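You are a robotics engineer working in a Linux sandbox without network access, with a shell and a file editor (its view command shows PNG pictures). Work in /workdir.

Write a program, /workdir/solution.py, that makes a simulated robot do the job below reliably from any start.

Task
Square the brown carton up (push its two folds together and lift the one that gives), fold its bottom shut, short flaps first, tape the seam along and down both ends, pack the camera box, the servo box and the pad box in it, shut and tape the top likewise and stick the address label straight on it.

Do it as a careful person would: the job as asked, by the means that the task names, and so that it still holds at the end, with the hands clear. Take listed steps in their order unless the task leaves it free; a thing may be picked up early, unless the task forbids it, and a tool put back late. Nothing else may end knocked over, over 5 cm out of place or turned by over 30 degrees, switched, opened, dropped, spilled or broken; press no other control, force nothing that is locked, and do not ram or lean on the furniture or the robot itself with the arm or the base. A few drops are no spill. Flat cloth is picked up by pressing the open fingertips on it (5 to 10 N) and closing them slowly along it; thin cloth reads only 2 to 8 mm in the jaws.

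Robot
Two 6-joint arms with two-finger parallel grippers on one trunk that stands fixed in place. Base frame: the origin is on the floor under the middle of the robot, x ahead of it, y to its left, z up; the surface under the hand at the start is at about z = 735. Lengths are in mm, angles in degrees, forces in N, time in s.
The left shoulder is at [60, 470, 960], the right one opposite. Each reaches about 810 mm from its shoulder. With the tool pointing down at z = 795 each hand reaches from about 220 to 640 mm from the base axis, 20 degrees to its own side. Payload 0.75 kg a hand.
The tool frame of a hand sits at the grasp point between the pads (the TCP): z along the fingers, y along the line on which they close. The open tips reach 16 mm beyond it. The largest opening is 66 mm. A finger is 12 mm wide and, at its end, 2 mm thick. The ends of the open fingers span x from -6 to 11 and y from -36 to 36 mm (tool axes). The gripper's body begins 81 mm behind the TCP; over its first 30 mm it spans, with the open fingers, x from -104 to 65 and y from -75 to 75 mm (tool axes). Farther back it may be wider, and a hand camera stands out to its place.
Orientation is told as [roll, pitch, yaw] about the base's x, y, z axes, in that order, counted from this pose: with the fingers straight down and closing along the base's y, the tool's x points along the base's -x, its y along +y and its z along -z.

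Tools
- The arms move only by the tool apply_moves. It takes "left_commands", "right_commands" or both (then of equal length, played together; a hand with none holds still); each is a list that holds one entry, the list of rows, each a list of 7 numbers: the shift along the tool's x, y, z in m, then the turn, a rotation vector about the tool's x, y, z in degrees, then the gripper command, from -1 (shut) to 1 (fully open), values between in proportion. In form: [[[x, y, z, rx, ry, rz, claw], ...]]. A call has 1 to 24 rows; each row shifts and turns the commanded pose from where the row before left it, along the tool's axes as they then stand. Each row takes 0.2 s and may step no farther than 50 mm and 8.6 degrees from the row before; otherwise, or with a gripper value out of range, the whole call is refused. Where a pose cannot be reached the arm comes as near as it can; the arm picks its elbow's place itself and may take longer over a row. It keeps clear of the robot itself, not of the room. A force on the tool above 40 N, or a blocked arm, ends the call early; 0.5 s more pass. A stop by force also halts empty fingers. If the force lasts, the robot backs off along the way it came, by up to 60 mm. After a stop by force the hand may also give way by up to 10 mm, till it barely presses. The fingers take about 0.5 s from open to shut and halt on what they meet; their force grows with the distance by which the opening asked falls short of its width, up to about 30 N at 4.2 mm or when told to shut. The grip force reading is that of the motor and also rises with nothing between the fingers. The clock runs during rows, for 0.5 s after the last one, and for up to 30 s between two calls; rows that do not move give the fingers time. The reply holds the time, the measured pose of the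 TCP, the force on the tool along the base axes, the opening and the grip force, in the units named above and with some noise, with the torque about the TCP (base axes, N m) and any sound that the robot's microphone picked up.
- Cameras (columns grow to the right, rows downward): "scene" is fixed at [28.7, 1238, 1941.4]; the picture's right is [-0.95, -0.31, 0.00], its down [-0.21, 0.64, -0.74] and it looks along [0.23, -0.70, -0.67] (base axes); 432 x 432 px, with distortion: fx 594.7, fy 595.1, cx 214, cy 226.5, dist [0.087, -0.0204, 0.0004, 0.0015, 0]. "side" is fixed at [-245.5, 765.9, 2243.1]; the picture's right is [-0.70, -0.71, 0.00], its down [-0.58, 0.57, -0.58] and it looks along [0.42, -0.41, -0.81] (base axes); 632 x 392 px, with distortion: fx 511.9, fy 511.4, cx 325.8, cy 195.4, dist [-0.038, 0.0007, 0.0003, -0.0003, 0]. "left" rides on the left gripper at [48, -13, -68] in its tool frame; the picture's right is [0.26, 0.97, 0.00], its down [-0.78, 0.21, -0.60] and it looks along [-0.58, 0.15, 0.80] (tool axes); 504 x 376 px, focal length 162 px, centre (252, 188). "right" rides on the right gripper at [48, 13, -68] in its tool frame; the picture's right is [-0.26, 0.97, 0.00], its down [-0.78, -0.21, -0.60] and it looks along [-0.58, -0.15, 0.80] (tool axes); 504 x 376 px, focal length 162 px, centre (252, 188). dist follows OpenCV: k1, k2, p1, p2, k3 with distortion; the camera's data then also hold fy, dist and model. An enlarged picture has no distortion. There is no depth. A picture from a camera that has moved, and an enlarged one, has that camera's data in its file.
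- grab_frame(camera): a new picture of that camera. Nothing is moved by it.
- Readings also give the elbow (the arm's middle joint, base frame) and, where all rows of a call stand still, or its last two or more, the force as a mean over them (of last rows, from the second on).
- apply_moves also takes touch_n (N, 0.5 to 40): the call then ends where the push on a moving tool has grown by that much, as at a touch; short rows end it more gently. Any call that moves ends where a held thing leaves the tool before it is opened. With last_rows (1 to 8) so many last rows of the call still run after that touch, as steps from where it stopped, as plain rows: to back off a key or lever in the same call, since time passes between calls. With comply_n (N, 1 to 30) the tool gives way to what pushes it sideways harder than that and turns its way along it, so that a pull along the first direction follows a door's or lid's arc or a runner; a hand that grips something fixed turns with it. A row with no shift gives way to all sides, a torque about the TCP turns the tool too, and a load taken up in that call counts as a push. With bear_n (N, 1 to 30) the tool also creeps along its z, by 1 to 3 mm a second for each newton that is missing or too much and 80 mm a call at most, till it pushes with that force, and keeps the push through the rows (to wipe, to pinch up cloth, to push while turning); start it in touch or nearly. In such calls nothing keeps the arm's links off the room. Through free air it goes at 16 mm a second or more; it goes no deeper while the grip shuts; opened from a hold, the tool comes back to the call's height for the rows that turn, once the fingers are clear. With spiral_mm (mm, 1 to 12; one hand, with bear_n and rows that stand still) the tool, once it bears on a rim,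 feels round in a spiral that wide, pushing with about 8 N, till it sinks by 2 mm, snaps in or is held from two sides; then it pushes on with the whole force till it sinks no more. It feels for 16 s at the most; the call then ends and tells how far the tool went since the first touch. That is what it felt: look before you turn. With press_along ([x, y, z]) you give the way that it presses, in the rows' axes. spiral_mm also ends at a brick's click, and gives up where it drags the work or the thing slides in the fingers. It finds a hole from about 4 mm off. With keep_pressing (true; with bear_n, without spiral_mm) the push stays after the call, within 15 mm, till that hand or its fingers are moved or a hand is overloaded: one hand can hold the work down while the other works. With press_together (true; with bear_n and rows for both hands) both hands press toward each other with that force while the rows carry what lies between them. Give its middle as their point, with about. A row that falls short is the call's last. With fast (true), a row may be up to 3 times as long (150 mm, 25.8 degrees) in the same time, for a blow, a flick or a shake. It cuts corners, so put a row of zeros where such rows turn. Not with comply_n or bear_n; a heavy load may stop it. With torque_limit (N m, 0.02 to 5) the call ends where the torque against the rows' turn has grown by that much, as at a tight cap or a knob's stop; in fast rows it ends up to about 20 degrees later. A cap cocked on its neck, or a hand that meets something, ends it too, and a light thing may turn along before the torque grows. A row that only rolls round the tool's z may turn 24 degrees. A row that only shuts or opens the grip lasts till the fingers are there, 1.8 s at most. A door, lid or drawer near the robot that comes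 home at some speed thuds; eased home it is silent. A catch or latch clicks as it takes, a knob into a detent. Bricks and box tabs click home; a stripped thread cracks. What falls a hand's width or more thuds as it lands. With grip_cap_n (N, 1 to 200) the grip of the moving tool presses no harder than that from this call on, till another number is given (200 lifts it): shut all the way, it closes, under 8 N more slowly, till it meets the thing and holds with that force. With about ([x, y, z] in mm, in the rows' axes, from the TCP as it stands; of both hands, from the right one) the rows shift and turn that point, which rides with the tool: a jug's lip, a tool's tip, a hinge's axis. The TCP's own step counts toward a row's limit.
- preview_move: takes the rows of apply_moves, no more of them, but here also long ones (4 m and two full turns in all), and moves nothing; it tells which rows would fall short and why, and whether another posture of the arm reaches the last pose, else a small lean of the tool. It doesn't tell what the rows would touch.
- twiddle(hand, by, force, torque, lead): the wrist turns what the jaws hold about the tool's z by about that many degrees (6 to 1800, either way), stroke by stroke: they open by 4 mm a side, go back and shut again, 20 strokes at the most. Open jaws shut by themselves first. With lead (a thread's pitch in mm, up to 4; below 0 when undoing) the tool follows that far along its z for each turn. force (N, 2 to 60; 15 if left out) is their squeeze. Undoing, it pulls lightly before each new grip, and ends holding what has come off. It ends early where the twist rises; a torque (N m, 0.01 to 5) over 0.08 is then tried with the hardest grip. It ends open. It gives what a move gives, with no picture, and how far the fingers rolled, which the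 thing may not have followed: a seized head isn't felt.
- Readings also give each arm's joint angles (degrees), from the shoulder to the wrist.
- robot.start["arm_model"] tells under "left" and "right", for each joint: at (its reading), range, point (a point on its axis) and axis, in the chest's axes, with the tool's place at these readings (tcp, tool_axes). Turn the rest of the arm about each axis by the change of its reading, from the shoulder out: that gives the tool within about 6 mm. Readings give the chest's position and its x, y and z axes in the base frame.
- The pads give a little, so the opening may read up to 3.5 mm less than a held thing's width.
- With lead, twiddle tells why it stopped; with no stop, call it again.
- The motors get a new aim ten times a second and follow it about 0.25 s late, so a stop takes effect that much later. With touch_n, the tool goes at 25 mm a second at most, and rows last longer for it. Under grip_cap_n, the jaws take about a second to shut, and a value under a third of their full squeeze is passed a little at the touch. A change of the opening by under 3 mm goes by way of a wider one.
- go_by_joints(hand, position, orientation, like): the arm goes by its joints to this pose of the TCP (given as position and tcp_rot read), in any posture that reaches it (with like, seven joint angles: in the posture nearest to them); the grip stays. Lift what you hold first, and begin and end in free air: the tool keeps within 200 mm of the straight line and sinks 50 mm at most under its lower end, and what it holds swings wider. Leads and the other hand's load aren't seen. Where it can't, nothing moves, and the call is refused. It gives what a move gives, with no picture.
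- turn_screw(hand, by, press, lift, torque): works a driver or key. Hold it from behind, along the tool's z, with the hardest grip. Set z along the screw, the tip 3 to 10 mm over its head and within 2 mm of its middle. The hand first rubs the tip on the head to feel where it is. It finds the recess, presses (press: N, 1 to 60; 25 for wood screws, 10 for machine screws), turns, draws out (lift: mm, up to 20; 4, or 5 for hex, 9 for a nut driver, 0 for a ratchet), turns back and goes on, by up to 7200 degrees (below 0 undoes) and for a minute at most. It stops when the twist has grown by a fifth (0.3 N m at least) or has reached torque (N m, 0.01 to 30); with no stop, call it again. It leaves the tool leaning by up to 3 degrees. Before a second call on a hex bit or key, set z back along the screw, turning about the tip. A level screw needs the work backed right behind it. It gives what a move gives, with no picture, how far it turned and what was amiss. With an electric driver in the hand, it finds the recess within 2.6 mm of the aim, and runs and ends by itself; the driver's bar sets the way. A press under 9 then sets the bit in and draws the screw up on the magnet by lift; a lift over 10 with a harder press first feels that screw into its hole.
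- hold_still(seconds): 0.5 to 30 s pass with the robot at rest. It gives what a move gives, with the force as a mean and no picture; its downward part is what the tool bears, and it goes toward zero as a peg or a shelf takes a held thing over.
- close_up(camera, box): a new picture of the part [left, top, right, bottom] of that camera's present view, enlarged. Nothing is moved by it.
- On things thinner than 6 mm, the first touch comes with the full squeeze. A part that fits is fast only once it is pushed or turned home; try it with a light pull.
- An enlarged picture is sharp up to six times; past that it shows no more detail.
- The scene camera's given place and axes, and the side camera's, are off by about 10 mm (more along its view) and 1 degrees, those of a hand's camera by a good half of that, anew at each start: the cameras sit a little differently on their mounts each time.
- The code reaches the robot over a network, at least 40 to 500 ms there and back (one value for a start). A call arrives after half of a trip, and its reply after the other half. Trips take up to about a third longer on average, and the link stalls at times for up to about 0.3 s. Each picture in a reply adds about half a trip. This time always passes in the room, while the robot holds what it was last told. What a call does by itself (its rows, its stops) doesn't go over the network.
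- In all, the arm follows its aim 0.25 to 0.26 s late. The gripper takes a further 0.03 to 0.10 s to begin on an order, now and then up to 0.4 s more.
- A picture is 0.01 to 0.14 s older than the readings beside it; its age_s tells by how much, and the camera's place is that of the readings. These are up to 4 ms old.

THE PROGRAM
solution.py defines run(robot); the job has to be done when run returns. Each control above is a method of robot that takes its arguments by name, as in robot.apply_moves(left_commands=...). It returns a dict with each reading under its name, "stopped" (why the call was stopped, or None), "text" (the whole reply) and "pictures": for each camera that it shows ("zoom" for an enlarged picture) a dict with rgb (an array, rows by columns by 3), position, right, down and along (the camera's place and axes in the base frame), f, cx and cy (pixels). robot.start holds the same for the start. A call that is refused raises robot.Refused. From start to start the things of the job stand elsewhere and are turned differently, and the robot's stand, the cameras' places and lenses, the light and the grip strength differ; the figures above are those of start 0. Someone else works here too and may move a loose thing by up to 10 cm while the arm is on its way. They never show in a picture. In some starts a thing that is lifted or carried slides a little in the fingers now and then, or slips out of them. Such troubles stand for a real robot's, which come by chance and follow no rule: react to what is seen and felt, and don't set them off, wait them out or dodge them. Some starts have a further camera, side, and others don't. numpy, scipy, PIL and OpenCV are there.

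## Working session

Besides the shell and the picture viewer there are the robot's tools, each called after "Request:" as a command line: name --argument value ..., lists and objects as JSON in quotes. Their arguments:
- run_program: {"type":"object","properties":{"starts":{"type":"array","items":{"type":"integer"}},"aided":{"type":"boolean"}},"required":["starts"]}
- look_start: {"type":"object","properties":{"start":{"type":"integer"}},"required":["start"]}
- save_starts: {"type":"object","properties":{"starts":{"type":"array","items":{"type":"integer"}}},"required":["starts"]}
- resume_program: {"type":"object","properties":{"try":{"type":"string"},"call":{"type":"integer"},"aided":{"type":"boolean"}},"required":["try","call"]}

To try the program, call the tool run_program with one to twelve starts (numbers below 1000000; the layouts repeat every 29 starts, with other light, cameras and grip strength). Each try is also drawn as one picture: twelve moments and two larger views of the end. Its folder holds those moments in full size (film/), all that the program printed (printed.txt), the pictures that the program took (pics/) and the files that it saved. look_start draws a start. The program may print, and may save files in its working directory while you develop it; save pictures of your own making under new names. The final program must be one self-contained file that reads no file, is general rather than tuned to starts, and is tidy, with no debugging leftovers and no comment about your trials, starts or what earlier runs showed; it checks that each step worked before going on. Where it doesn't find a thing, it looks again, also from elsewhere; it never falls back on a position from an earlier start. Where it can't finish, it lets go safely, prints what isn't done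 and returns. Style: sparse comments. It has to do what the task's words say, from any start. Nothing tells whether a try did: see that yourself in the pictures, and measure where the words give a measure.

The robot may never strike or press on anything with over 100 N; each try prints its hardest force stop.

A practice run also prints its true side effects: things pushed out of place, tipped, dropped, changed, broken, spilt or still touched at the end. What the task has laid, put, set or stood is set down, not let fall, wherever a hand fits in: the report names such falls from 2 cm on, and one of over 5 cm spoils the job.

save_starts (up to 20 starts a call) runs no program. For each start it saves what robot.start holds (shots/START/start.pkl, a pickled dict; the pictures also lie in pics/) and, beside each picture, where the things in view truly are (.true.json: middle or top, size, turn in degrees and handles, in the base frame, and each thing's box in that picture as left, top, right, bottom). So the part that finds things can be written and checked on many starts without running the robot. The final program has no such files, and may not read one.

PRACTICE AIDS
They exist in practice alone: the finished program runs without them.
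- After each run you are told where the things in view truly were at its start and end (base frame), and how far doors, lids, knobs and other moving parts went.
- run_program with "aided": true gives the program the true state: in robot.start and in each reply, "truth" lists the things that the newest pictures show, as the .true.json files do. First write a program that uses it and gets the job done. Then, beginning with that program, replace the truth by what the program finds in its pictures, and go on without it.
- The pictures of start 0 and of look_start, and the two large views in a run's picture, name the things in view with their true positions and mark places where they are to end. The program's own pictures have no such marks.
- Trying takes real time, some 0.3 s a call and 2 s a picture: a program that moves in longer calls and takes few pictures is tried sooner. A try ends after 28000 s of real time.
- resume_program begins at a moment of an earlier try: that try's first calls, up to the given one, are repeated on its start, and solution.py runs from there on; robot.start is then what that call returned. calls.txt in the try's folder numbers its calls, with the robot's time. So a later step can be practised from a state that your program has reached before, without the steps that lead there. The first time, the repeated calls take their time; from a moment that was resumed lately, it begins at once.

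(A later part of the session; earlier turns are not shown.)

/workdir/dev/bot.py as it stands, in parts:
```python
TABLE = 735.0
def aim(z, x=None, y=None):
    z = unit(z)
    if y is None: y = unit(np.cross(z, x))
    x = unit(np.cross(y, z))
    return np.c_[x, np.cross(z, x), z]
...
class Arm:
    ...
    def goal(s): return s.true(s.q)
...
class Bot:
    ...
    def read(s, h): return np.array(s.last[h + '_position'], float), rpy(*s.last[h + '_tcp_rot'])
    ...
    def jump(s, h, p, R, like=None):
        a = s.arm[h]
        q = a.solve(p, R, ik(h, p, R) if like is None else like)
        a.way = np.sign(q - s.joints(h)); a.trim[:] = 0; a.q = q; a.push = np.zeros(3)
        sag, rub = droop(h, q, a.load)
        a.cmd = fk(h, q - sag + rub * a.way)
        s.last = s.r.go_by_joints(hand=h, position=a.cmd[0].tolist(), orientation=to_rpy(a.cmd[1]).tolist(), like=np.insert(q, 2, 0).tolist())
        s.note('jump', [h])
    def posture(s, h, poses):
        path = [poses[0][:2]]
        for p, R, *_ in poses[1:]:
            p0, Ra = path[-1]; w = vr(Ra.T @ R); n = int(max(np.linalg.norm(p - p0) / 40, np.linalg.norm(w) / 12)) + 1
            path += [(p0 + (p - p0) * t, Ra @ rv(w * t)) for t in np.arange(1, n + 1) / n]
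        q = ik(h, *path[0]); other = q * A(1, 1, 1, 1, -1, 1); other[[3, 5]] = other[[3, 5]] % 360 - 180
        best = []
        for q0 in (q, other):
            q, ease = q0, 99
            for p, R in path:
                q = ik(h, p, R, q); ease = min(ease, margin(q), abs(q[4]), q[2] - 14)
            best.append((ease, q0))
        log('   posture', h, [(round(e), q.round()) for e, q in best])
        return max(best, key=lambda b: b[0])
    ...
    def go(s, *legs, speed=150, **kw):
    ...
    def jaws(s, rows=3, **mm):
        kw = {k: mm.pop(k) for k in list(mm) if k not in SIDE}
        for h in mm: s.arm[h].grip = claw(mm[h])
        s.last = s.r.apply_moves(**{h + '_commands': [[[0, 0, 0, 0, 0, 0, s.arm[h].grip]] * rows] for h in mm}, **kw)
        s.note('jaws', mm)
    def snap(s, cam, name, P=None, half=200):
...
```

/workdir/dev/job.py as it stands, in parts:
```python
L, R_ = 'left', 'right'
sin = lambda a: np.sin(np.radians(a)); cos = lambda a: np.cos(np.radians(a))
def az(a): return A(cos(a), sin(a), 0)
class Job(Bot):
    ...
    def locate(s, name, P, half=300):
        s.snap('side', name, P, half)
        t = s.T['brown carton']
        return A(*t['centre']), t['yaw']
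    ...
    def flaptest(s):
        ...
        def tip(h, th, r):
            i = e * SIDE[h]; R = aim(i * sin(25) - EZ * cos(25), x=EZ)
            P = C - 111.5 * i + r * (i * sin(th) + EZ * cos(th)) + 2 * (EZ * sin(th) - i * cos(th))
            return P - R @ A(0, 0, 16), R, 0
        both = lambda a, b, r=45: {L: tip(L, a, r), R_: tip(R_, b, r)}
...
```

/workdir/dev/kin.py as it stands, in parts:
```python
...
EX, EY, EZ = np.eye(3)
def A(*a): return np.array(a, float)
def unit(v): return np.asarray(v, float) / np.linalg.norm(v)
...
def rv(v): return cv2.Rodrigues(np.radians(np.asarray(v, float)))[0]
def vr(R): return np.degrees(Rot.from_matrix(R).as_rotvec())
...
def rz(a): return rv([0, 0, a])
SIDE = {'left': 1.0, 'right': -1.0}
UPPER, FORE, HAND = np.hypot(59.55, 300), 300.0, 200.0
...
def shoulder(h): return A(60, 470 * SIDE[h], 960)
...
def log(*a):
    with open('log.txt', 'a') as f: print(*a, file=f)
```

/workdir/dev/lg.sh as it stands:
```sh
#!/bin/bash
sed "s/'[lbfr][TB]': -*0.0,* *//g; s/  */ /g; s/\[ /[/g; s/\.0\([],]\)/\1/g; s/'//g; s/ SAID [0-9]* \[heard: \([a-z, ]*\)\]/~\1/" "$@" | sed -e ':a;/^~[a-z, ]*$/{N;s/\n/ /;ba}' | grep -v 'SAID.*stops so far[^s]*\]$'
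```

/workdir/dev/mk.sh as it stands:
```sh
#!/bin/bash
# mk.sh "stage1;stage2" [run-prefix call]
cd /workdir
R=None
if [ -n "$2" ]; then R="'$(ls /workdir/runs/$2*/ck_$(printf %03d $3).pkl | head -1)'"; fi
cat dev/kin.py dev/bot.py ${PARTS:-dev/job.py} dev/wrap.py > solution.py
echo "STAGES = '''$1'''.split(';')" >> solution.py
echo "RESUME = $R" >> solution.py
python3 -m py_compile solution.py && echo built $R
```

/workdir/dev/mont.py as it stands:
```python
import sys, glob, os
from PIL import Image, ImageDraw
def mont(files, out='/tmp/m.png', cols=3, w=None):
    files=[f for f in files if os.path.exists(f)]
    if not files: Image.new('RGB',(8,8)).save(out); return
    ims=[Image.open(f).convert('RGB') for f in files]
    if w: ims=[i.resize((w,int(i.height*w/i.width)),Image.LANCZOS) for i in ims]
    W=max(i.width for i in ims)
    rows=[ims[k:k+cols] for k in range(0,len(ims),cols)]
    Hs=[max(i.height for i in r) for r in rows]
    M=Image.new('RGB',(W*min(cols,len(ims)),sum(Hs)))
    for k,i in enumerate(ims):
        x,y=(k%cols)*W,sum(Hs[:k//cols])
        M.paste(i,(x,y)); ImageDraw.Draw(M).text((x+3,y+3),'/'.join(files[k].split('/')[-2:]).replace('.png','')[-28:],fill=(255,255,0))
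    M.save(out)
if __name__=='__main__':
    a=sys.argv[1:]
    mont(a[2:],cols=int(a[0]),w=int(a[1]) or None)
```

```bash
cd /workdir; cat >> dev/job.py <<'E'
    def frame(s, name):
        c, yaw = s.locate(name, getattr(s, 'C', A(420, 20, 0)) * A(1, 1, 0) + 850 * EZ, 260)
        sg = 1
        if yaw > 45: yaw -= 180; sg = -1
        s.e = az(yaw); s.w = np.cross(EZ, s.e); s.yaw = yaw
        th = s.T['left wall']['now']
        s.C = A(c[0], c[1], 0) + 76.75 * (s.w * sin(th) + sg * s.e * cos(th))
    def spread(s, angles=(100, 70), top=836.5):
        s.frame('o0'); C, e, w = s.C + top * EZ, s.e, s.w
        def tip(h, th, r=52):
            o = w * SIDE[h]; t = 8 + .25 * max(th, 0)
            R = aim(-o * sin(t) - EZ * cos(t), x=-o)
            R = aim(-o * sin(8) - EZ * cos(8), x=-o)
            P = C + 76.75 * o + r * (o * sin(th) + EZ * cos(th)) + (2 + 6 * cos(th)) * (EZ * sin(th) - o * cos(th))
            return P + e * (-40 if h == L else 40) - R @ A(0, 0, 16), R, 0
        both = lambda t, r=52: {h: tip(h, t * a if t > 0 else t * 100, r) for h, a in zip(SIDE, angles)}
        for h in SIDE:
            poses = [tip(h, -8, 110), tip(h, -10), tip(h, 100)]
            s.jump(h, *poses[0][:2], like=s.posture(h, poses)[1])
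        s.go(both(-.12, 90), both(-.2))
        for k, t in enumerate((.3, .6, .8, 1)):
            s.go(both(t - .1), both(t), speed=60); s.frame('o1%d' % k)
        s.last = s.r.hold_still(seconds=5)
        s.go(both(.6), both(.3, 60), both(0, 110), speed=100); s.frame('o2')
E
dev/mk.sh "spread" 047 167
```

```text
built '/workdir/runs/047_start0/ck_167.pkl'
```

Request:
resume_program --try "047_start0" --call 167 --aided true

```text
start 0: the program ran to its end; ended at 299 s after 15 calls; force stops 0; side effects: none; picture: runs/048_start0/film.png
truly, at the start (base frame, mm): brown carton middle [361.0, 96.0, 737.0], turned -94.0 degrees; camera box middle [613.0, 236.0, 752.0], turned 89.0 degrees; brown carton inside top [317.0, 99.0, 813.0], turned -94.0 degrees; servo box middle [523.0, 282.0, 755.0], turned -104.0 degrees; pad box middle [439.0, 391.0, 751.0], turned 6.0 degrees; address label middle [498.0, -450.0, 810.0], turned -100.0 degrees; ball of twine middle [435.0, 520.0, 770.0], turned -90.0 degrees; brown carton back bottom flap middle [261.0, -47.0, 746.0], turned to 0.0 degrees (shut 90.0, open 0.0); brown carton back wall middle [350.0, -54.0, 746.0], turned to 178.0 degrees (shut 90.0, open 0.0); brown carton left wall middle [364.0, 131.0, 743.0], turned to 2.0 degrees (shut 90.0, open 0.0); brown carton left top flap middle [449.0, 124.0, 743.0], turned to 0.0 degrees (shut 90.0, open 0.0); brown carton back top flap middle [438.0, -61.0, 746.0], turned to 0.0 degrees (shut 90.0, open 0.0); brown carton front bottom flap middle [273.0, 103.0, 737.0], turned to 0.0 degrees (shut 90.0, open 0.0); brown carton left bottom flap middle [279.0, 137.0, 743.0], turned to 0.0 degrees (shut 90.0, open 0.0); brown carton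 front top flap middle [450.0, 89.0, 737.0], turned to 0.0 degrees (shut 90.0, open 0.0); red tape gun middle [433.0, -275.0, 764.0], turned -5.0 degrees
truly, at the end (base frame, mm): brown carton middle [428.0, 27.0, 787.0], turned 154.0 degrees; camera box middle [613.0, 236.0, 752.0], turned 89.0 degrees; brown carton inside top [462.0, 96.0, 743.0], turned 154.0 degrees; servo box middle [523.0, 282.0, 755.0], turned -104.0 degrees; pad box middle [439.0, 391.0, 751.0], turned 6.0 degrees; address label middle [498.0, -450.0, 810.0], turned -100.0 degrees; brown carton front top flap middle [428.0, 28.0, 876.0], turned to 1.2 degrees (shut 90.0, open 0.0); brown carton right top flap middle [360.0, 146.0, 872.0], turned to -0.0 degrees (shut 90.0, open 0.0); brown carton back top flap middle [494.0, 167.0, 876.0], turned to -1.4 degrees (shut 90.0, open 0.0); brown carton left top flap middle [561.0, 47.0, 872.0], turned to -0.0 degrees (shut 90.0, open 0.0); brown carton right wall middle [360.0, 146.0, 787.0], turned to 88.7 degrees (shut 90.0, open 0.0); brown carton back wall middle [493.0, 166.0, 787.0], turned to 91.3 degrees (shut 90.0, open 0.0); brown carton right bottom flap middle [395.0, 130.0, 741.0], turned to 89.8 degrees (shut 90.0, open 0.0); brown carton front bottom flap middle [445.0, 61.0, 737.0], turned to 90.1 degrees (shut 90.0, open 0.0); brown carton left wall middle [561.0, 47.0, 787.0], turned to 88.7 degrees (shut 90.0, open 0.0); brown carton back bottom flap middle [476.0, 132.0, 737.0], turned to 90.1 degrees (shut 90.0, open 0.0)
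truly, parts that move: brown carton back bottom flap turns from 90 (shut) to 0 (open) degrees: 0 at the start, 0 to 90.3 on the way, 90.1 at the end; brown carton back wall turns from 90 (shut) to 0 (open) degrees: 178 at the start, 91.3 to 178 on the way, 91.3 at the end; brown carton left wall turns from 90 (shut) to 0 (open) degrees: 2 at the start, 2 to 88.7 on the way, 88.7 at the end; brown carton left top flap turns from 90 (shut) to 0 (open) degrees: 0 at the start, 0 to 0 on the way, -0 at the end; brown carton back top flap turns from 90 (shut) to 0 (open) degrees: 0 at the start, -1.6 to 0.4 on the way, -1.4 at the end; brown carton front bottom flap turns from 90 (shut) to 0 (open) degrees: 0 at the start, 0 to 90.2 on the way, 90.1 at the end; brown carton left bottom flap turns from 90 (shut) to 0 (open) degrees: 0 at the start, 0 to 90 on the way, 89.8 at the end; brown carton front top flap turns from 90 (shut) to 0 (open) degrees: 0 at the start, 0 to 1.5 on the way, 1.2 at the end
```

```bash
cd /workdir; d=$(ls -d runs/* | tail -1); dev/lg.sh $d/log.txt | sed 's/[lrfb][Bw]: [0-9.]*,* *//g' | cut -c1-190; python3 dev/mont.py 4 400 $d/o1[013].png $d/o2.png
```

```text
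===== spread call 167
 truth o0 ([366, -56, 787], 147, 90) {fT: 0.7, }
 posture left [(33, array([46., 33., 60., 8., 85., 102.])), (3, array([46., 33., 60., -172., -85., -78.]))]
278 jump l [403.2 77.9 960.2] err [-0.3 0.2 1.9] [-0.2 -0. -0.2] F [0.3 -0.1 -1.6] op 0.0 
 posture right [(3, array([49., 33., 61., 1., 78., 172.])), (-4, array([49., 33., 61., -179., -78., -8.]))]
282 jump r [409.5 -59.3 960.2] err [-0.6 0.2 -0.9] [0. 0.3 0.1] F [-4.3 -6.3 -2.6] op 65.8 
283 move l [402.2 76.4 898.6] err [0.8 1.2 -1.4] [0.1 0.1 -0.3] F [0.9 -0.9 1.9] op 0.0 
283 move r [410.5 -57.8 898.6] err [-0.3 1.2 -0.5] [-0.1 0.4 0. ] F [1.5 0.8 2.1] op 0.0 
285 move l [426.6 113.9 901. ] err [1.6 0.7 -0.4] [-0.1 0.1 -0.2] F [6. -4.6 -0.1] op 0.0 
285 move r [390.6 -88.4 903.6] err [0.5 -0.9 1.4] [0.2 -0.2 0.1] F [4.2 5.5 0.4] op 0.0 
 truth o10 ([450, -27, 787], 168, 90) {bT: 0.3, fT: 1.5, }
287 move l [439. 133. 882.7] err [0.7 0.5 -0.7] [-0.1 0.3 -0.3] F [-0.7 -0.1 1.6] op 0.0 
287 move r [380.5 -103.9 895.3] err [1.4 -0. 1.4] [0.1 0. -0. ] F [3.5 5.1 -0.9] op 0.0 
 truth o11 ([452, -16, 811], 168, 99) {bT: -1.6, fT: 1.4, }
288 move l [443.4 139.8 864.4] err [0.2 0.7 0.7] [-0.1 0.1 0. ] F [1.5 -1.7 1.8] op 0.0 
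288 move r [375. -112.4 885.9] err [1.6 -0.9 0.8] [0.2 0. -0.1] F [3.8 5.4 -0.4] op 0.0 
 truth o12 ([454, -9, 823], 168, 104) {bT: -1.6, fT: 1.3, }
290 move l [443.8 140.4 844.3] err [-0.4 1.1 0.8] [-0.1 0.1 -0.1] F [1.2 -1. 1.7] op 0.0 
290 move r [371. -118.5 873.9] err [1.1 -0.2 1.4] [0.2 -0.2 -0.2] F [3.7 4.6 -0.5] op 0.0 
 truth o13 ([454, -5, 828], 168, 106) {bT: -1.6, fT: 1.3, }
299 move l [411.4 90.6 962.3] err [1.7 -0.7 7.5] [-0.2 -0.7 -0. ] F [0.3 0.1 -2.2] op 0.0 
299 move r [401.2 -72. 962.3] err [-0.5 -0.8 -2.3] [-0.3 -0.1 0. ] F [-4. -5.3 -1.1] op 0.0 
 truth o2 ([428, 27, 787], 154, 90) {fT: 1.2, bT: -1.4, }
===== done spread call 182
```

View /tmp/m.png

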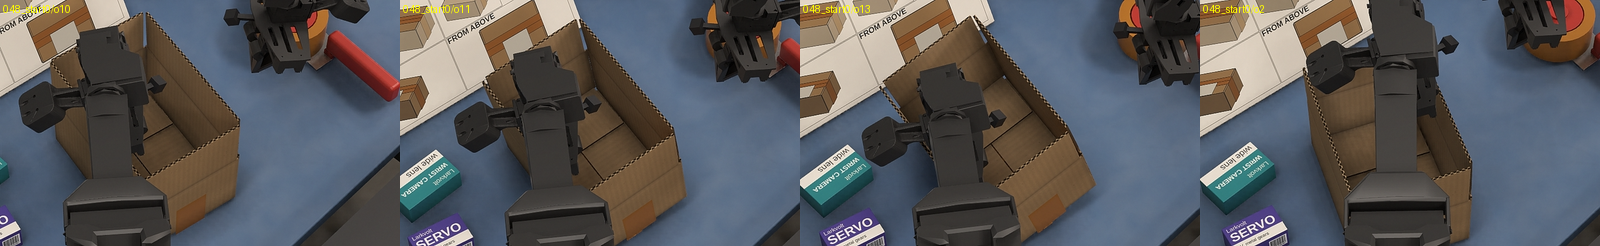

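```bash
cd /workdir; python3 - <<'E'
s=open('dev/job.py').read()
s=s.replace("""            R = aim(-o * sin(8) - EZ * cos(8), x=-o)
""","""            R = aim(-o * sin(8) - EZ * cos(8), x=rz(15 if h == R_ else 0) @ -o)
""").replace("return P + e * (-40 if h == L else 40) - R @ A(0, 0, 16), R, 0","return P - R @ A(0, 0, 16), R, 0")
s=s.replace("""        for h in SIDE:
            poses = [tip(h, -8, 110)""","""        s.go({h: (s.arm[h].goal[0] + 90 * EZ, None, 0) for h in SIDE})
        for h in SIDE:
            poses = [tip(h, -8, 130)""").replace("s.go(both(-.12, 90), both(-.2))","s.go(both(-.12, 90), both(-.2)); s.frame('o0')")
open('dev/job.py','w').write(s)
E
dev/mk.sh "spread((90,90))" 047 167
```

```text
built '/workdir/runs/047_start0/ck_167.pkl'
```

Request:
resume_program --try "047_start0" --call 167 --aided true

```text
start 0: the program ran to its end; ended at 301 s after 17 calls; force stops 0; side effects: none; picture: runs/049_start0/film.png
truly, at the start (base frame, mm): brown carton middle [361.0, 96.0, 737.0], turned -94.0 degrees; camera box middle [613.0, 236.0, 752.0], turned 89.0 degrees; brown carton inside top [317.0, 99.0, 813.0], turned -94.0 degrees; servo box middle [523.0, 282.0, 755.0], turned -104.0 degrees; pad box middle [439.0, 391.0, 751.0], turned 6.0 degrees; address label middle [498.0, -450.0, 810.0], turned -100.0 degrees; ball of twine middle [435.0, 520.0, 770.0], turned -90.0 degrees; brown carton back bottom flap middle [261.0, -47.0, 746.0], turned to 0.0 degrees (shut 90.0, open 0.0); brown carton back wall middle [350.0, -54.0, 746.0], turned to 178.0 degrees (shut 90.0, open 0.0); brown carton left wall middle [364.0, 131.0, 743.0], turned to 2.0 degrees (shut 90.0, open 0.0); brown carton left top flap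 middle [449.0, 124.0, 743.0], turned to 0.0 degrees (shut 90.0, open 0.0); brown carton back top flap middle [438.0, -61.0, 746.0], turned to 0.0 degrees (shut 90.0, open 0.0); brown carton front bottom flap middle [273.0, 103.0, 737.0], turned to 0.0 degrees (shut 90.0, open 0.0); brown carton left bottom flap middle [279.0, 137.0, 743.0], turned to 0.0 degrees (shut 90.0, open 0.0); brown carton front top flap middle [450.0, 89.0, 737.0], turned to 0.0 degrees (shut 90.0, open 0.0); red tape gun middle [433.0, -275.0, 764.0], turned -5.0 degrees
truly, at the end (base frame, mm): brown carton middle [365.0, -58.0, 787.0], turned 148.0 degrees; camera box middle [613.0, 236.0, 752.0], turned 89.0 degrees; brown carton inside top [405.0, 7.0, 743.0], turned 148.0 degrees; servo box middle [523.0, 282.0, 755.0], turned -104.0 degrees; pad box middle [439.0, 391.0, 751.0], turned 6.0 degrees; address label middle [498.0, -450.0, 810.0], turned -100.0 degrees; brown carton back top flap middle [458.0, 98.0, 864.0], turned to -48.1 degrees (shut 90.0, open 0.0); brown carton front top flap middle [350.0, -83.0, 863.0], turned to -49.3 degrees (shut 90.0, open 0.0); brown carton left top flap middle [499.0, -51.0, 872.0], turned to -0.0 degrees (shut 90.0, open 0.0); brown carton right top flap middle [309.0, 67.0, 872.0], turned to -0.0 degrees (shut 90.0, open 0.0); brown carton back wall middle [443.0, 74.0, 787.0], turned to 91.3 degrees (shut 90.0, open 0.0); brown carton left wall middle [499.0, -51.0, 787.0], turned to 88.7 degrees (shut 90.0, open 0.0); brown carton right wall middle [309.0, 67.0, 787.0], turned to 88.7 degrees (shut 90.0, open 0.0); brown carton front bottom flap middle [385.0, -26.0, 737.0], turned to 90.1 degrees (shut 90.0, open 0.0); brown carton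 back bottom flap middle [423.0, 41.0, 737.0], turned to 90.1 degrees (shut 90.0, open 0.0); brown carton left bottom flap middle [466.0, -32.0, 741.0], turned to 89.8 degrees (shut 90.0, open 0.0)
truly, parts that move: brown carton back bottom flap turns from 90 (shut) to 0 (open) degrees: 0 at the start, 0 to 90.2 on the way, 90.1 at the end; brown carton back wall turns from 90 (shut) to 0 (open) degrees: 178 at the start, 91.3 to 178 on the way, 91.3 at the end; brown carton left wall turns from 90 (shut) to 0 (open) degrees: 2 at the start, 2 to 88.7 on the way, 88.7 at the end; brown carton left top flap turns from 90 (shut) to 0 (open) degrees: 0 at the start, 0 to 0 on the way, -0 at the end; brown carton back top flap turns from 90 (shut) to 0 (open) degrees: 0 at the start, -84.5 to 0 on the way, -48.1 at the end; brown carton front bottom flap turns from 90 (shut) to 0 (open) degrees: 0 at the start, 0 to 90.2 on the way, 90.1 at the end; brown carton left bottom flap turns from 90 (shut) to 0 (open) degrees: 0 at the start, 0 to 89.9 on the way, 89.8 at the end; brown carton front top flap turns from 90 (shut) to 0 (open) degrees: 0 at the start, -86.3 to 0.7 on the way, -49.3 at the end
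```

```bash
cd /workdir; d=$(ls -d runs/* | tail -1); dev/lg.sh $d/log.txt | sed 's/[lrfb][Bw]: [0-9.]*,* *//g' | cut -c1-190; python3 dev/mont.py 4 400 $d/o0.png $d/o1[13].png $d/o2.png
```

```text
===== spread((90,90)) call 167
 truth o0 ([366, -56, 787], 147, 90) {fT: 0.7, }
277 move r [322. -118.2 993.9] err [-2.3 0.4 -3.1] [0. 0.1 0. ] F [0.7 -0.1 -4.4] op 0.3 
277 move l [494. 139.5 999.4] err [-0. 0.9 -0.4] [-0.1 0.1 0.2] F [0.1 -0.4 -1.4] op 0.0 
 posture left [(19, array([45., 47., 33., 8., 99., 104.])), (3, array([45., 47., 33., -172., -99., -76.]))]
280 jump l [435.2 53.8 980. ] err [0. 0.7 -1.4] [0.3 0.2 -0.3] F [-7.1 7.1 -3.3] op 0.0 
 posture right [(13, array([54., 32., 58., 0., 81., 162.])), (-5, array([54., 32., 58., -180., -81., -18.]))]
283 jump r [377.5 -35.2 980. ] err [-0.4 -0.5 -0.6] [-0.1 0.1 0. ] F [-4.7 -6.2 -2.6] op 0.3 
285 move r [376.9 -36. 898.6] err [-1.3 -0.5 1.5] [0.2 -0. -0.1] F [1.2 2.1 3.2] op 0.3 
285 move l [435.7 54.6 898.6] err [0.4 -0.1 -2.8] [0.2 -0.1 -0.3] F [1.3 -0.9 1.9] op 0.0 
 truth o0 ([366, -56, 787], 147, 90) {fT: -0.3, }
287 move r [354. -71.2 902. ] err [1.5 3.1 3.2] [0.9 -0.3 0.1] F [6.5 10.4 -0.6] op 0.3 
287 move l [458.6 89.8 902. ] err [-7.9 -8. 1.2] [-0.8 0.6 -0.8] F [4.4 -10. 0.3] op 0.0 
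 truth o10 ([363, -60, 787], 148, 90) {bT: -20.1, fT: -20.4, }
289 move r [342.2 -89.5 887.4] err [2.7 3.3 10. ] [1.7 -1. -0.1] F [5.3 9.3 3.8] op 0.3 
289 move l [470.5 108.1 887.4] err [-9.4 -11.4 3.9] [-1.5 0.2 -1. ] F [-0.8 -8. 4.3] op 0.0 
 truth o11 ([363, -60, 787], 148, 90) {bT: -40.8, fT: -38.6, }
290 move r [337. -97.4 872.1] err [3.5 4.2 11.8] [1.5 -1.2 -0. ] F [4.1 7.3 5.7] op 0.3 
290 move l [475.6 116. 872.1] err [-7.2 -9.7 6.7] [-1.3 0.1 -0.9] F [-1.7 -4.5 6.2] op 0.0 
 truth o12 ([363, -60, 787], 148, 90) {bT: -61.5, fT: -55.3, }
292 move r [335. -100.5 854.3] err [1.8 0.8 5. ] [0.5 -0.3 -0. ] F [0.1 1.2 7.3] op 0.3 
292 move l [477.7 119.1 854.3] err [-5.2 -6.7 7.5] [-1.2 0.1 -0.7] F [-1.2 -3.7 6.9] op 0.0 
 truth o13 ([364, -59, 787], 148, 90) {fT: -84.6, bT: -82.1, }
301 move r [367.7 -50.2 962.3] err [-0.1 -0.8 -2. ] [-0.2 -0. 0.1] F [-4.1 -5.1 -2.7] op 0.3 
301 move l [445. 68.8 962.3] err [-0.4 1.2 0.2] [0.2 -0.1 0.1] F [-6. 6. -1.7] op 0.0 
 truth o2 ([365, -58, 787], 148, 90) {bT: -48.1, fT: -49.3, }
===== done spread((90,90)) call 184
```

View /tmp/m.png

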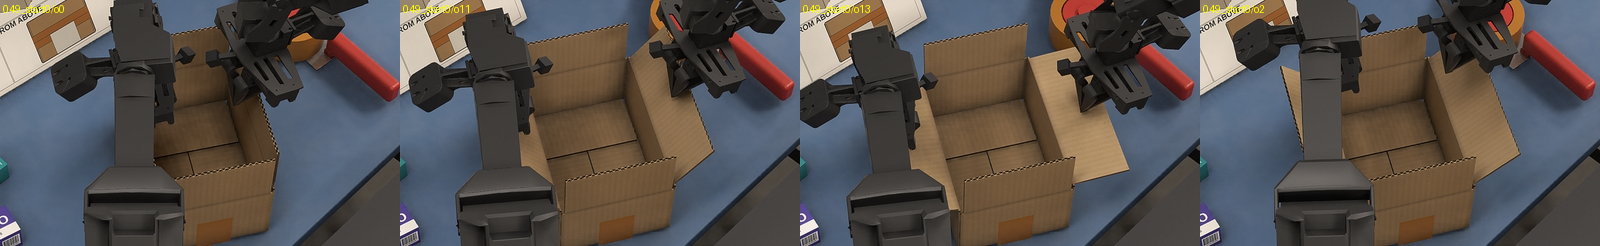

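```bash
cd /workdir; cat >> dev/job.py <<'E'
    def within(s, h, p, R, far=592):
        for _ in range(40):
            d = p - HAND * R[:, 2] - shoulder(h)
            if np.linalg.norm(d) < far: break
            R = rv(unit(np.cross(R[:, 2], d))) @ R
        return p, R
    def pack(s, name, a, wv, lean):
        s.frame('b0'); s.snap('side', 'b0'); t = s.T[name]; l, b, hgt = t['size']
        e, w = s.e, s.w; B = A(*t['centre'][:2], TABLE + hgt + 1)
        best = []
        for sx in (1, -1):
            Rp = aim(-EZ * cos(lean) - w * sin(lean), x=w * sx)
            for k in (0, 180):
                Rg = rz(t['yaw'] + k - s.yaw - 90) @ Rp
                P = s.C + a * e + wv * w + (742.5 + hgt + 1) * EZ
                path = [s.within(L, B + 60 * EZ, Rg), s.within(L, B, Rg, 600), s.within(L, B + 60 * EZ, Rg), s.within(L, (B + s.C) / 2 * A(1, 1, 0) + 950 * EZ, Rg),
                        s.within(L, s.C - 15 * e + 120 * w + 950 * EZ, Rp), s.within(L, s.C - 10 * e + 940 * EZ, Rp), s.within(L, s.C + a * .4 * e + wv * .6 * w + (P[2] + 62) * EZ, Rp),
                        s.within(L, P + 46 * EZ, Rp), s.within(L, P, Rp, 598)]
                ease, q = s.posture(L, path)
                best.append((ease - np.linalg.norm(vr(path[1][1].T @ Rg)), sx, k, q, path))
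        ease, sx, k, q, path = max(best, key=lambda b: b[0]); log('pack', name, ease, sx, k)
        g = min(66, b + 16)
        s.jump(L, *path[0], like=q); s.go({L: (*path[0], g)}); s.snap(L, 'b1' + name[0])
        s.go({L: path[1]}, speed=60); s.jaws(left=0, rows=4)
        s.go(*[{L: p} for p in path[2:6]], speed=150); s.snap(L, 'b2' + name[0])
        s.go(*[{L: p} for p in path[6:8]], speed=60); s.snap('side', 'b3' + name[0], s.C + 850 * EZ, 200)
        s.go({L: path[8]}, speed=40); s.snap('side', 'b4' + name[0], s.C + 850 * EZ, 200)
        s.jaws(left=b + 5, rows=3)
        s.go({L: path[7]}, {L: path[6]}, {L: path[5]}, {L: path[4]}, speed=100); s.snap('side', 'b5' + name[0], s.C + 850 * EZ, 200)
        t = s.T[name]; d = A(*t['centre']) - s.C; log('placed', d @ e, d @ w, d[2], t['yaw'] - s.yaw, t['tilt'])
    def packs(s):
        s.go({R_: (A(330, -230, 1000), None)}, {L: (A(430, 200, 980), None)})
        s.pack('camera box', 31, 10, 0); s.pack('servo box', -30, -36.5, 10); s.pack('pad box', -30, 41.5, -10)
E
sed -i "s/        log('   posture'/        if 0: log('   posture'/" dev/bot.py
dev/mk.sh "packs" 049 184
```

```text
built '/workdir/runs/049_start0/ck_184.pkl'
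```

Request:
resume_program --try "049_start0" --call 184 --aided true

```text
start 0: the program ran to its end; ended at 386 s after 50 calls; force stops 0; side effects: none; picture: runs/050_start0/film.png
truly, at the start (base frame, mm): brown carton middle [361.0, 96.0, 737.0], turned -94.0 degrees; camera box middle [613.0, 236.0, 752.0], turned 89.0 degrees; brown carton inside top [317.0, 99.0, 813.0], turned -94.0 degrees; servo box middle [523.0, 282.0, 755.0], turned -104.0 degrees; pad box middle [439.0, 391.0, 751.0], turned 6.0 degrees; address label middle [498.0, -450.0, 810.0], turned -100.0 degrees; ball of twine middle [435.0, 520.0, 770.0], turned -90.0 degrees; brown carton back bottom flap middle [261.0, -47.0, 746.0], turned to 0.0 degrees (shut 90.0, open 0.0); brown carton back wall middle [350.0, -54.0, 746.0], turned to 178.0 degrees (shut 90.0, open 0.0); brown carton left wall middle [364.0, 131.0, 743.0], turned to 2.0 degrees (shut 90.0, open 0.0); brown carton left top flap middle [449.0, 124.0, 743.0], turned to 0.0 degrees (shut 90.0, open 0.0); brown carton back top flap middle [438.0, -61.0, 746.0], turned to 0.0 degrees (shut 90.0, open 0.0); brown carton front bottom flap middle [273.0, 103.0, 737.0], turned to 0.0 degrees (shut 90.0, open 0.0); brown carton left bottom flap middle [279.0, 137.0, 743.0], turned to 0.0 degrees (shut 90.0, open 0.0); brown carton front top flap middle [450.0, 89.0, 737.0], turned to 0.0 degrees (shut 90.0, open 0.0); red tape gun middle [433.0, -275.0, 764.0], turned -5.0 degrees
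truly, at the end (base frame, mm): brown carton middle [360.0, -64.0, 787.0], turned 147.0 degrees; camera box middle [441.0, -6.0, 759.0], turned 58.0 degrees; brown carton inside top [401.0, 1.0, 743.0], turned 147.0 degrees; servo box middle [358.0, -14.0, 761.0], turned -123.0 degrees; pad box middle [356.0, 413.0, 751.0], turned 3.0 degrees; address label middle [498.0, -450.0, 810.0], turned -100.0 degrees; brown carton back top flap middle [455.0, 90.0, 865.0], turned to -45.0 degrees (shut 90.0, open 0.0); brown carton back wall middle [440.0, 67.0, 787.0], turned to 91.3 degrees (shut 90.0, open 0.0); brown carton right top flap middle [306.0, 62.0, 872.0], turned to -0.0 degrees (shut 90.0, open 0.0); brown carton left top flap middle [494.0, -59.0, 872.0], turned to -0.1 degrees (shut 90.0, open 0.0); brown carton front top flap middle [344.0, -88.0, 863.0], turned to -48.6 degrees (shut 90.0, open 0.0); brown carton right wall middle [306.0, 62.0, 787.0], turned to 88.7 degrees (shut 90.0, open 0.0); brown carton back bottom flap middle [419.0, 35.0, 737.0], turned to 90.0 degrees (shut 90.0, open 0.0); brown carton left wall middle [494.0, -59.0, 787.0], turned to 88.7 degrees (shut 90.0, open 0.0); brown carton right bottom flap middle [338.0, 42.0, 740.0], turned to 89.8 degrees (shut 90.0, open 0.0); brown carton left bottom flap middle [461.0, -39.0, 740.0], turned to 89.8 degrees (shut 90.0, open 0.0)
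truly, parts that move: brown carton back bottom flap turns from 90 (shut) to 0 (open) degrees: 0 at the start, 0 to 90.2 on the way, 90 at the end; brown carton back wall turns from 90 (shut) to 0 (open) degrees: 178 at the start, 91.3 to 178 on the way, 91.3 at the end; brown carton left wall turns from 90 (shut) to 0 (open) degrees: 2 at the start, 2 to 88.7 on the way, 88.7 at the end; brown carton left top flap turns from 90 (shut) to 0 (open) degrees: 0 at the start, -0.1 to 0 on the way, -0.1 at the end; brown carton back top flap turns from 90 (shut) to 0 (open) degrees: 0 at the start, -84.6 to 0 on the way, -45 at the end; brown carton front bottom flap turns from 90 (shut) to 0 (open) degrees: 0 at the start, 0 to 90.2 on the way, 90.1 at the end; brown carton left bottom flap turns from 90 (shut) to 0 (open) degrees: 0 at the start, 0 to 89.9 on the way, 89.8 at the end; brown carton front top flap turns from 90 (shut) to 0 (open) degrees: 0 at the start, -85.4 to 0.7 on the way, -48.6 at the end
```

```bash
cd /workdir; d=$(ls -d runs/* | tail -1); dev/lg.sh $d/log.txt | sed 's/[lrfb][Bw]: [0-9.]*,* *//g' | cut -c1-170 | grep -v 'truth b[0-3]'; python3 dev/mont.py 4 400 $d/b[1245]c.png $d/b[1245]s.png $d/b[1245]p.png
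```

```text
===== packs call 184
304 move r [330. -230. 1000.] err [-0.7 -0.5 -2.3] [-0.2 0.1 0. ] F [4.2 3.6 -0.7] op 0.1 
304 move l [430. 200. 980.] err [-1.7 0.8 0.7] [-0.1 0.1 -0.2] F [5.3 -3.4 1.8] op 0.0 
pack camera box 0.8608533722430708 1 0
308 jump l [613. 236. 830.] err [2. 1.1 -0.6] [-0.1 -0.4 -0.1] F [-8.7 3. 0.4] op 0.0 
309 move l [613. 236. 830.] err [2.6 1.7 -0.6] [0.1 -0.2 -0. ] F [-8.9 3.3 0.2] op 66.1 
312 move l [613. 236. 770.] err [-1.8 3.3 -0.1] [0.3 0.2 -0.1] F [-8.7 3.7 1.8] op 66.1 
314 jaws l [613. 236. 770.] err [-0.4 3.4 0.1] [0.3 0. -0.1] F [5.3 -2.4 9.7] op 51.0 
318 move l [395.7 12.3 940. ] err [-0.2 1. -2.9] [0.3 0.2 -0.2] F [-5.6 7. -1.6] op 51.0 
322 move l [435.8 -1. 823.5] err [0.1 0.4 -1.2] [0.3 0. -0.3] F [-5.8 6.7 -0.1] op 51.0 
324 move l [435.8 -1. 777.5] err [1.7 -0.2 1. ] [-0.1 -0.3 -0.3] F [-6. 8.5 2.2] op 51.0 
 truth b4c ([360, -64, 787], 147, 90) {lT: -0.1, bT: -45, fT: -48.6}
326 jaws l [435.8 -1. 777.5] err [1.9 -0.3 1. ] [-0.1 -0.3 -0.2] F [-5.2 5.9 1.4] op 57.1 
331 move l [455.1 116.7 950. ] err [2.4 0.6 -0.6] [-0.2 -0.1 0. ] F [6.7 -5.3 1.3] op 57.1 
 truth b5c ([360, -64, 787], 147, 90) {bT: -45, lT: -0.1, fT: -48.6, }
placed 38.10718715523948 8.49016791249706 759.0 90.0 0
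pack servo box 17.35595037378563 1 180
334 jump l [523. 282. 836.] err [0.1 0.1 0.7] [0.1 0.2 -0.2] F [5.6 -2.2 -1.2] op 57.1 
335 move l [523. 282. 836.] err [-0. 0.1 0.8] [-0.1 -0. -0.3] F [6.8 -0.6 -0.7] op 61.1 
337 move l [523. 282. 776.] err [-1. 1.3 -0.8] [-0.2 0.1 0. ] F [-0.6 -0.9 0.9] op 61.1 
339 jaws l [523. 282. 776.] err [-0.9 1.4 -1.3] [-0.2 -0. 0.1] F [2. 0.6 8.8] op 43.4 
343 move l [391.9 6.7 940. ] err [-1. 1.5 -3.1] [0.5 -0. -0.2] F [-5.3 6.1 -1.9] op 43.4 
347 move l [355.3 -13. 829.5] err [0.8 0.6 -2.1] [0.1 0.3 -0. ] F [5.1 -7.5 -2. ] op 43.4 
350 move l [355.3 -13. 783.5] err [-2.8 2.2 -1.9] [0.2 0.3 -0.4] F [-2.2 4.7 6.2] op 43.4 
 truth b4s ([360, -64, 787], 147, 90) {fT: -48.6, bT: -45.0}
352 jaws l [355.3 -13. 783.5] err [-2.6 0.8 -4. ] [-0. 0.2 -0.3] F [0.9 0.5 1.7] op 50.1 
356 move l [453.1 110.1 950. ] err [-1.9 -1.2 0.2] [-0.1 0.1 -0.2] F [7.1 -6.1 0.7] op 50.2 
 truth b5s ([360, -64, 787], 147, 90) {bT: -45, lT: -0.1, fT: -48.6, }
placed -27.16804003493124 -35.88599493827596 761.0 -90.0 7
pack pad box 16.366349102751713 1 180
360 jump l [439. 391. 828.] err [0.5 1. 0.4] [0.1 0.1 -0.1] F [4.6 -1. -1.6] op 50.2 
361 move l [439. 391. 828.] err [0.1 1.7 0.1] [0.3 -0.2 0.2] F [6. -1. -2.3] op 58.6 
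363 move l [439. 391. 768.] err [-1.6 2.1 0.2] [0.1 0.1 -0.1] F [0.9 -0.7 2. ] op 58.6 
365 jaws l [439. 391. 768.] err [-2.9 1.8 -2. ] [-0.3 0.4 -0.2] F [-1.6 -0.1 1.5] op 0.3 
370 move l [444.3 132.8 950. ] err [1.3 -1.1 -1. ] [0. -0.2 -0. ] F [-5.4 4.3 -1.3] op 0.3 
373 move l [391.9 6.7 940. ] err [-2.5 -1.7 -1.8] [0.3 0.2 -0. ] F [-4.2 6.7 -1.4] op 0.3 
377 move l [397.8 52.4 821.5] err [0.9 0.5 -0.3] [-0.2 0.1 0.2] F [5.5 -6. -1.8] op 0.3 
379 move l [397.8 52.4 775.5] err [1.4 2. -2.2] [0.2 -0.1 0.3] F [0.7 -1.5 1.8] op 0.3 
 truth b4p ([360, -64, 787], 147, 90) {bT: -45, lT: -0.1}
381 jaws l [397.8 52.4 775.5] err [0.2 2.2 -4.2] [0.2 0.1 0.4] F [-0.8 2. 1.1] op 47.6 
386 move l [453.1 110.1 950. ] err [-1.3 -0.9 2.5] [0.2 -0.1 0. ] F [5.6 -5.3 0.1] op 47.6 
 truth b5p ([360, -64, 787], 147, 90) {bT: -45, lT: -0.1, fT: -48.6, }
placed -261.40624912223865 321.1370595043901 751.0 36.0 0
===== done packs call 234
```

View /tmp/m.png

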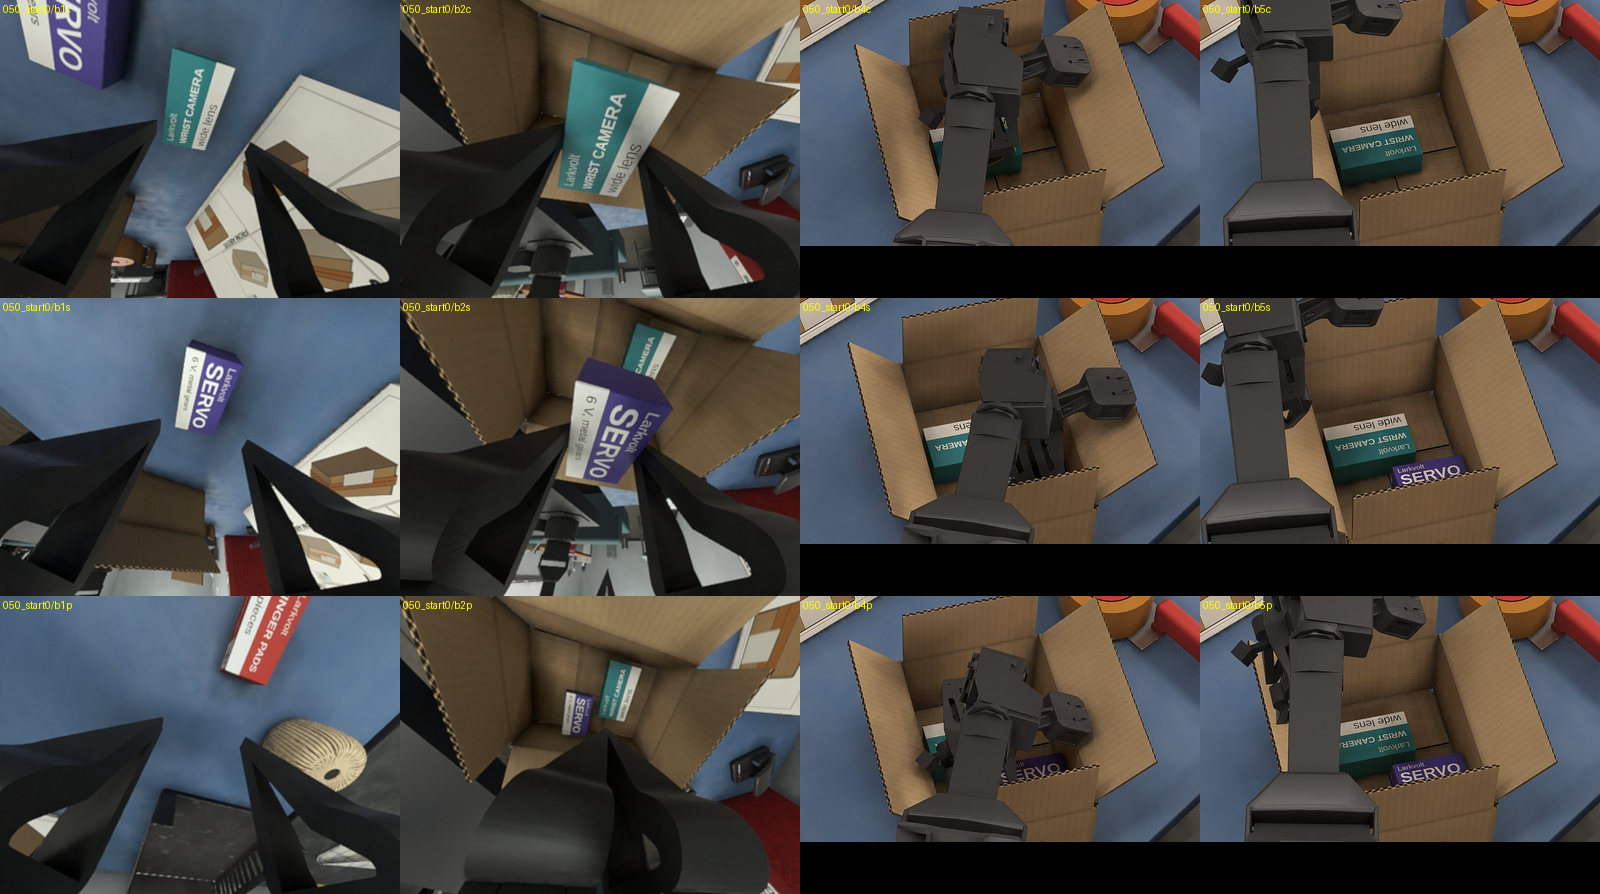

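```bash
cd /workdir; python3 - <<'E'
s=open('dev/job.py').read()
s=s.replace("s.within(L, B + 60 * EZ, Rg), s.within(L, (B + s.C) / 2 * A(1, 1, 0) + 950 * EZ, Rg),","s.within(L, B + 60 * EZ, Rg), s.within(L, (B * .9 + s.C * .1) * A(1, 1, 0) + 950 * EZ, Rg),")
s=s.replace("""        s.go({L: path[1]}, speed=60); s.jaws(left=0, rows=4)
""","""        if np.linalg.norm(A(*s.T[name]['centre'][:2]) - B[:2]) > 5: s.go({L: path[3]}); return s.pack(name, a, wv, lean)
        s.go({L: path[1]}, speed=60); s.jaws(left=0, rows=4)
""")
s+='''    def shorts2(s, top=834, deep=-42):
        s.frame('h0')
        C, e, w = s.C + top * EZ, s.e, s.w
        def tip(h, a, z, f=0):
            i = e * SIDE[h]; R = aim(i * sin(12) - EZ * cos(12), x=-w)
            P = C - i * (111.5 - a) - 8 * w + z * EZ
            if h == R_:
                for t in range(30):
                    R1 = rv(e * t) @ R
                    if np.linalg.norm(P - 216 * R1[:, 2] - shoulder(h)) < 592: break
                R = R1
            return P - R @ A(0, 0, 16), R, 0
        both = lambda a, z: {h: tip(h, a, z) for h in SIDE}
        for h in SIDE:
            poses = [tip(h, -40, 95), tip(h, -35, 55), tip(h, 12, -42)]
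            s.jump(h, *poses[0][:2], like=s.posture(h, poses)[1])
        s.go(both(-40, 95)); s.go(both(-35, 55))
        s.go(both(10, 50), both(32, 25), both(33, 0), speed=80); s.frame('h1')
        s.go(both(24, -22), speed=40); s.frame('h2')
        s.go(both(18, -34), speed=40); s.frame('h3')
        s.go(both(12, deep), speed=40); s.frame('h4')
        s.last = s.r.hold_still(seconds=8)
        s.go(both(30, -5), both(20, 90), speed=100); s.frame('h5')
'''
open('dev/job.py','w').write(s)
E
dev/mk.sh "pack('pad box',-30,41.5,-10);shorts2" 050 234
```

```text
built '/workdir/runs/050_start0/ck_234.pkl'
```

Request:
resume_program --try "050_start0" --call 234 --aided true

```text
start 0: the program ran to its end; ended at 443 s after 33 calls; force stops 0; side effects: none; picture: runs/051_start0/film.png
truly, at the start (base frame, mm): brown carton middle [361.0, 96.0, 737.0], turned -94.0 degrees; camera box middle [613.0, 236.0, 752.0], turned 89.0 degrees; brown carton inside top [317.0, 99.0, 813.0], turned -94.0 degrees; servo box middle [523.0, 282.0, 755.0], turned -104.0 degrees; pad box middle [439.0, 391.0, 751.0], turned 6.0 degrees; address label middle [498.0, -450.0, 810.0], turned -100.0 degrees; ball of twine middle [435.0, 520.0, 770.0], turned -90.0 degrees; brown carton back bottom flap middle [261.0, -47.0, 746.0], turned to 0.0 degrees (shut 90.0, open 0.0); brown carton back wall middle [350.0, -54.0, 746.0], turned to 178.0 degrees (shut 90.0, open 0.0); brown carton left wall middle [364.0, 131.0, 743.0], turned to 2.0 degrees (shut 90.0, open 0.0); brown carton left top flap middle [449.0, 124.0, 743.0], turned to 0.0 degrees (shut 90.0, open 0.0); brown carton back top flap middle [438.0, -61.0, 746.0], turned to 0.0 degrees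 (shut 90.0, open 0.0); brown carton front bottom flap middle [273.0, 103.0, 737.0], turned to 0.0 degrees (shut 90.0, open 0.0); brown carton left bottom flap middle [279.0, 137.0, 743.0], turned to 0.0 degrees (shut 90.0, open 0.0); brown carton front top flap middle [450.0, 89.0, 737.0], turned to 0.0 degrees (shut 90.0, open 0.0); red tape gun middle [433.0, -275.0, 764.0], turned -5.0 degrees
truly, at the end (base frame, mm): brown carton middle [359.0, -66.0, 787.0], turned 146.0 degrees; camera box middle [442.0, -5.0, 759.0], turned 58.0 degrees; brown carton inside top [402.0, -2.0, 743.0], turned 146.0 degrees; servo box middle [359.0, -14.0, 761.0], turned -124.0 degrees; pad box middle [401.0, 50.0, 757.0], turned -122.0 degrees; address label middle [498.0, -450.0, 810.0], turned -100.0 degrees; brown carton right top flap middle [339.0, 41.0, 837.0], turned to 85.6 degrees (shut 90.0, open 0.0); brown carton left top flap middle [461.0, -42.0, 838.0], turned to 83.7 degrees (shut 90.0, open 0.0); brown carton right wall middle [307.0, 61.0, 787.0], turned to 88.7 degrees (shut 90.0, open 0.0); brown carton front top flap middle [343.0, -89.0, 863.0], turned to -48.5 degrees (shut 90.0, open 0.0); brown carton left wall middle [494.0, -62.0, 787.0], turned to 88.7 degrees (shut 90.0, open 0.0); brown carton back top flap middle [456.0, 87.0, 865.0], turned to -44.9 degrees (shut 90.0, open 0.0); brown carton back wall middle [441.0, 64.0, 787.0], turned to 91.3 degrees (shut 90.0, open 0.0); brown carton right bottom flap middle [339.0, 41.0, 740.0], turned to 89.7 degrees (shut 90.0, open 0.0); brown carton left bottom flap middle [461.0, -42.0, 740.0], turned to 89.7 degrees (shut 90.0, open 0.0); brown carton front bottom flap middle [380.0, -34.0, 737.0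], turned to 90.0 degrees (shut 90.0, open 0.0)
truly, parts that move: brown carton back bottom flap turns from 90 (shut) to 0 (open) degrees: 0 at the start, 0 to 90.1 on the way, 90 at the end; brown carton back wall turns from 90 (shut) to 0 (open) degrees: 178 at the start, 91.3 to 178 on the way, 91.3 at the end; brown carton left wall turns from 90 (shut) to 0 (open) degrees: 2 at the start, 2 to 88.7 on the way, 88.7 at the end; brown carton left top flap turns from 90 (shut) to 0 (open) degrees: 0 at the start, -0.1 to 138.8 on the way, 83.7 at the end; brown carton back top flap turns from 90 (shut) to 0 (open) degrees: 0 at the start, -48.2 to 0 on the way, -44.9 at the end; brown carton front bottom flap turns from 90 (shut) to 0 (open) degrees: 0 at the start, 0 to 90.1 on the way, 90 at the end; brown carton left bottom flap turns from 90 (shut) to 0 (open) degrees: 0 at the start, 0 to 89.8 on the way, 89.7 at the end; brown carton front top flap turns from 90 (shut) to 0 (open) degrees: 0 at the start, -48.7 to 0 on the way, -48.5 at the end
```

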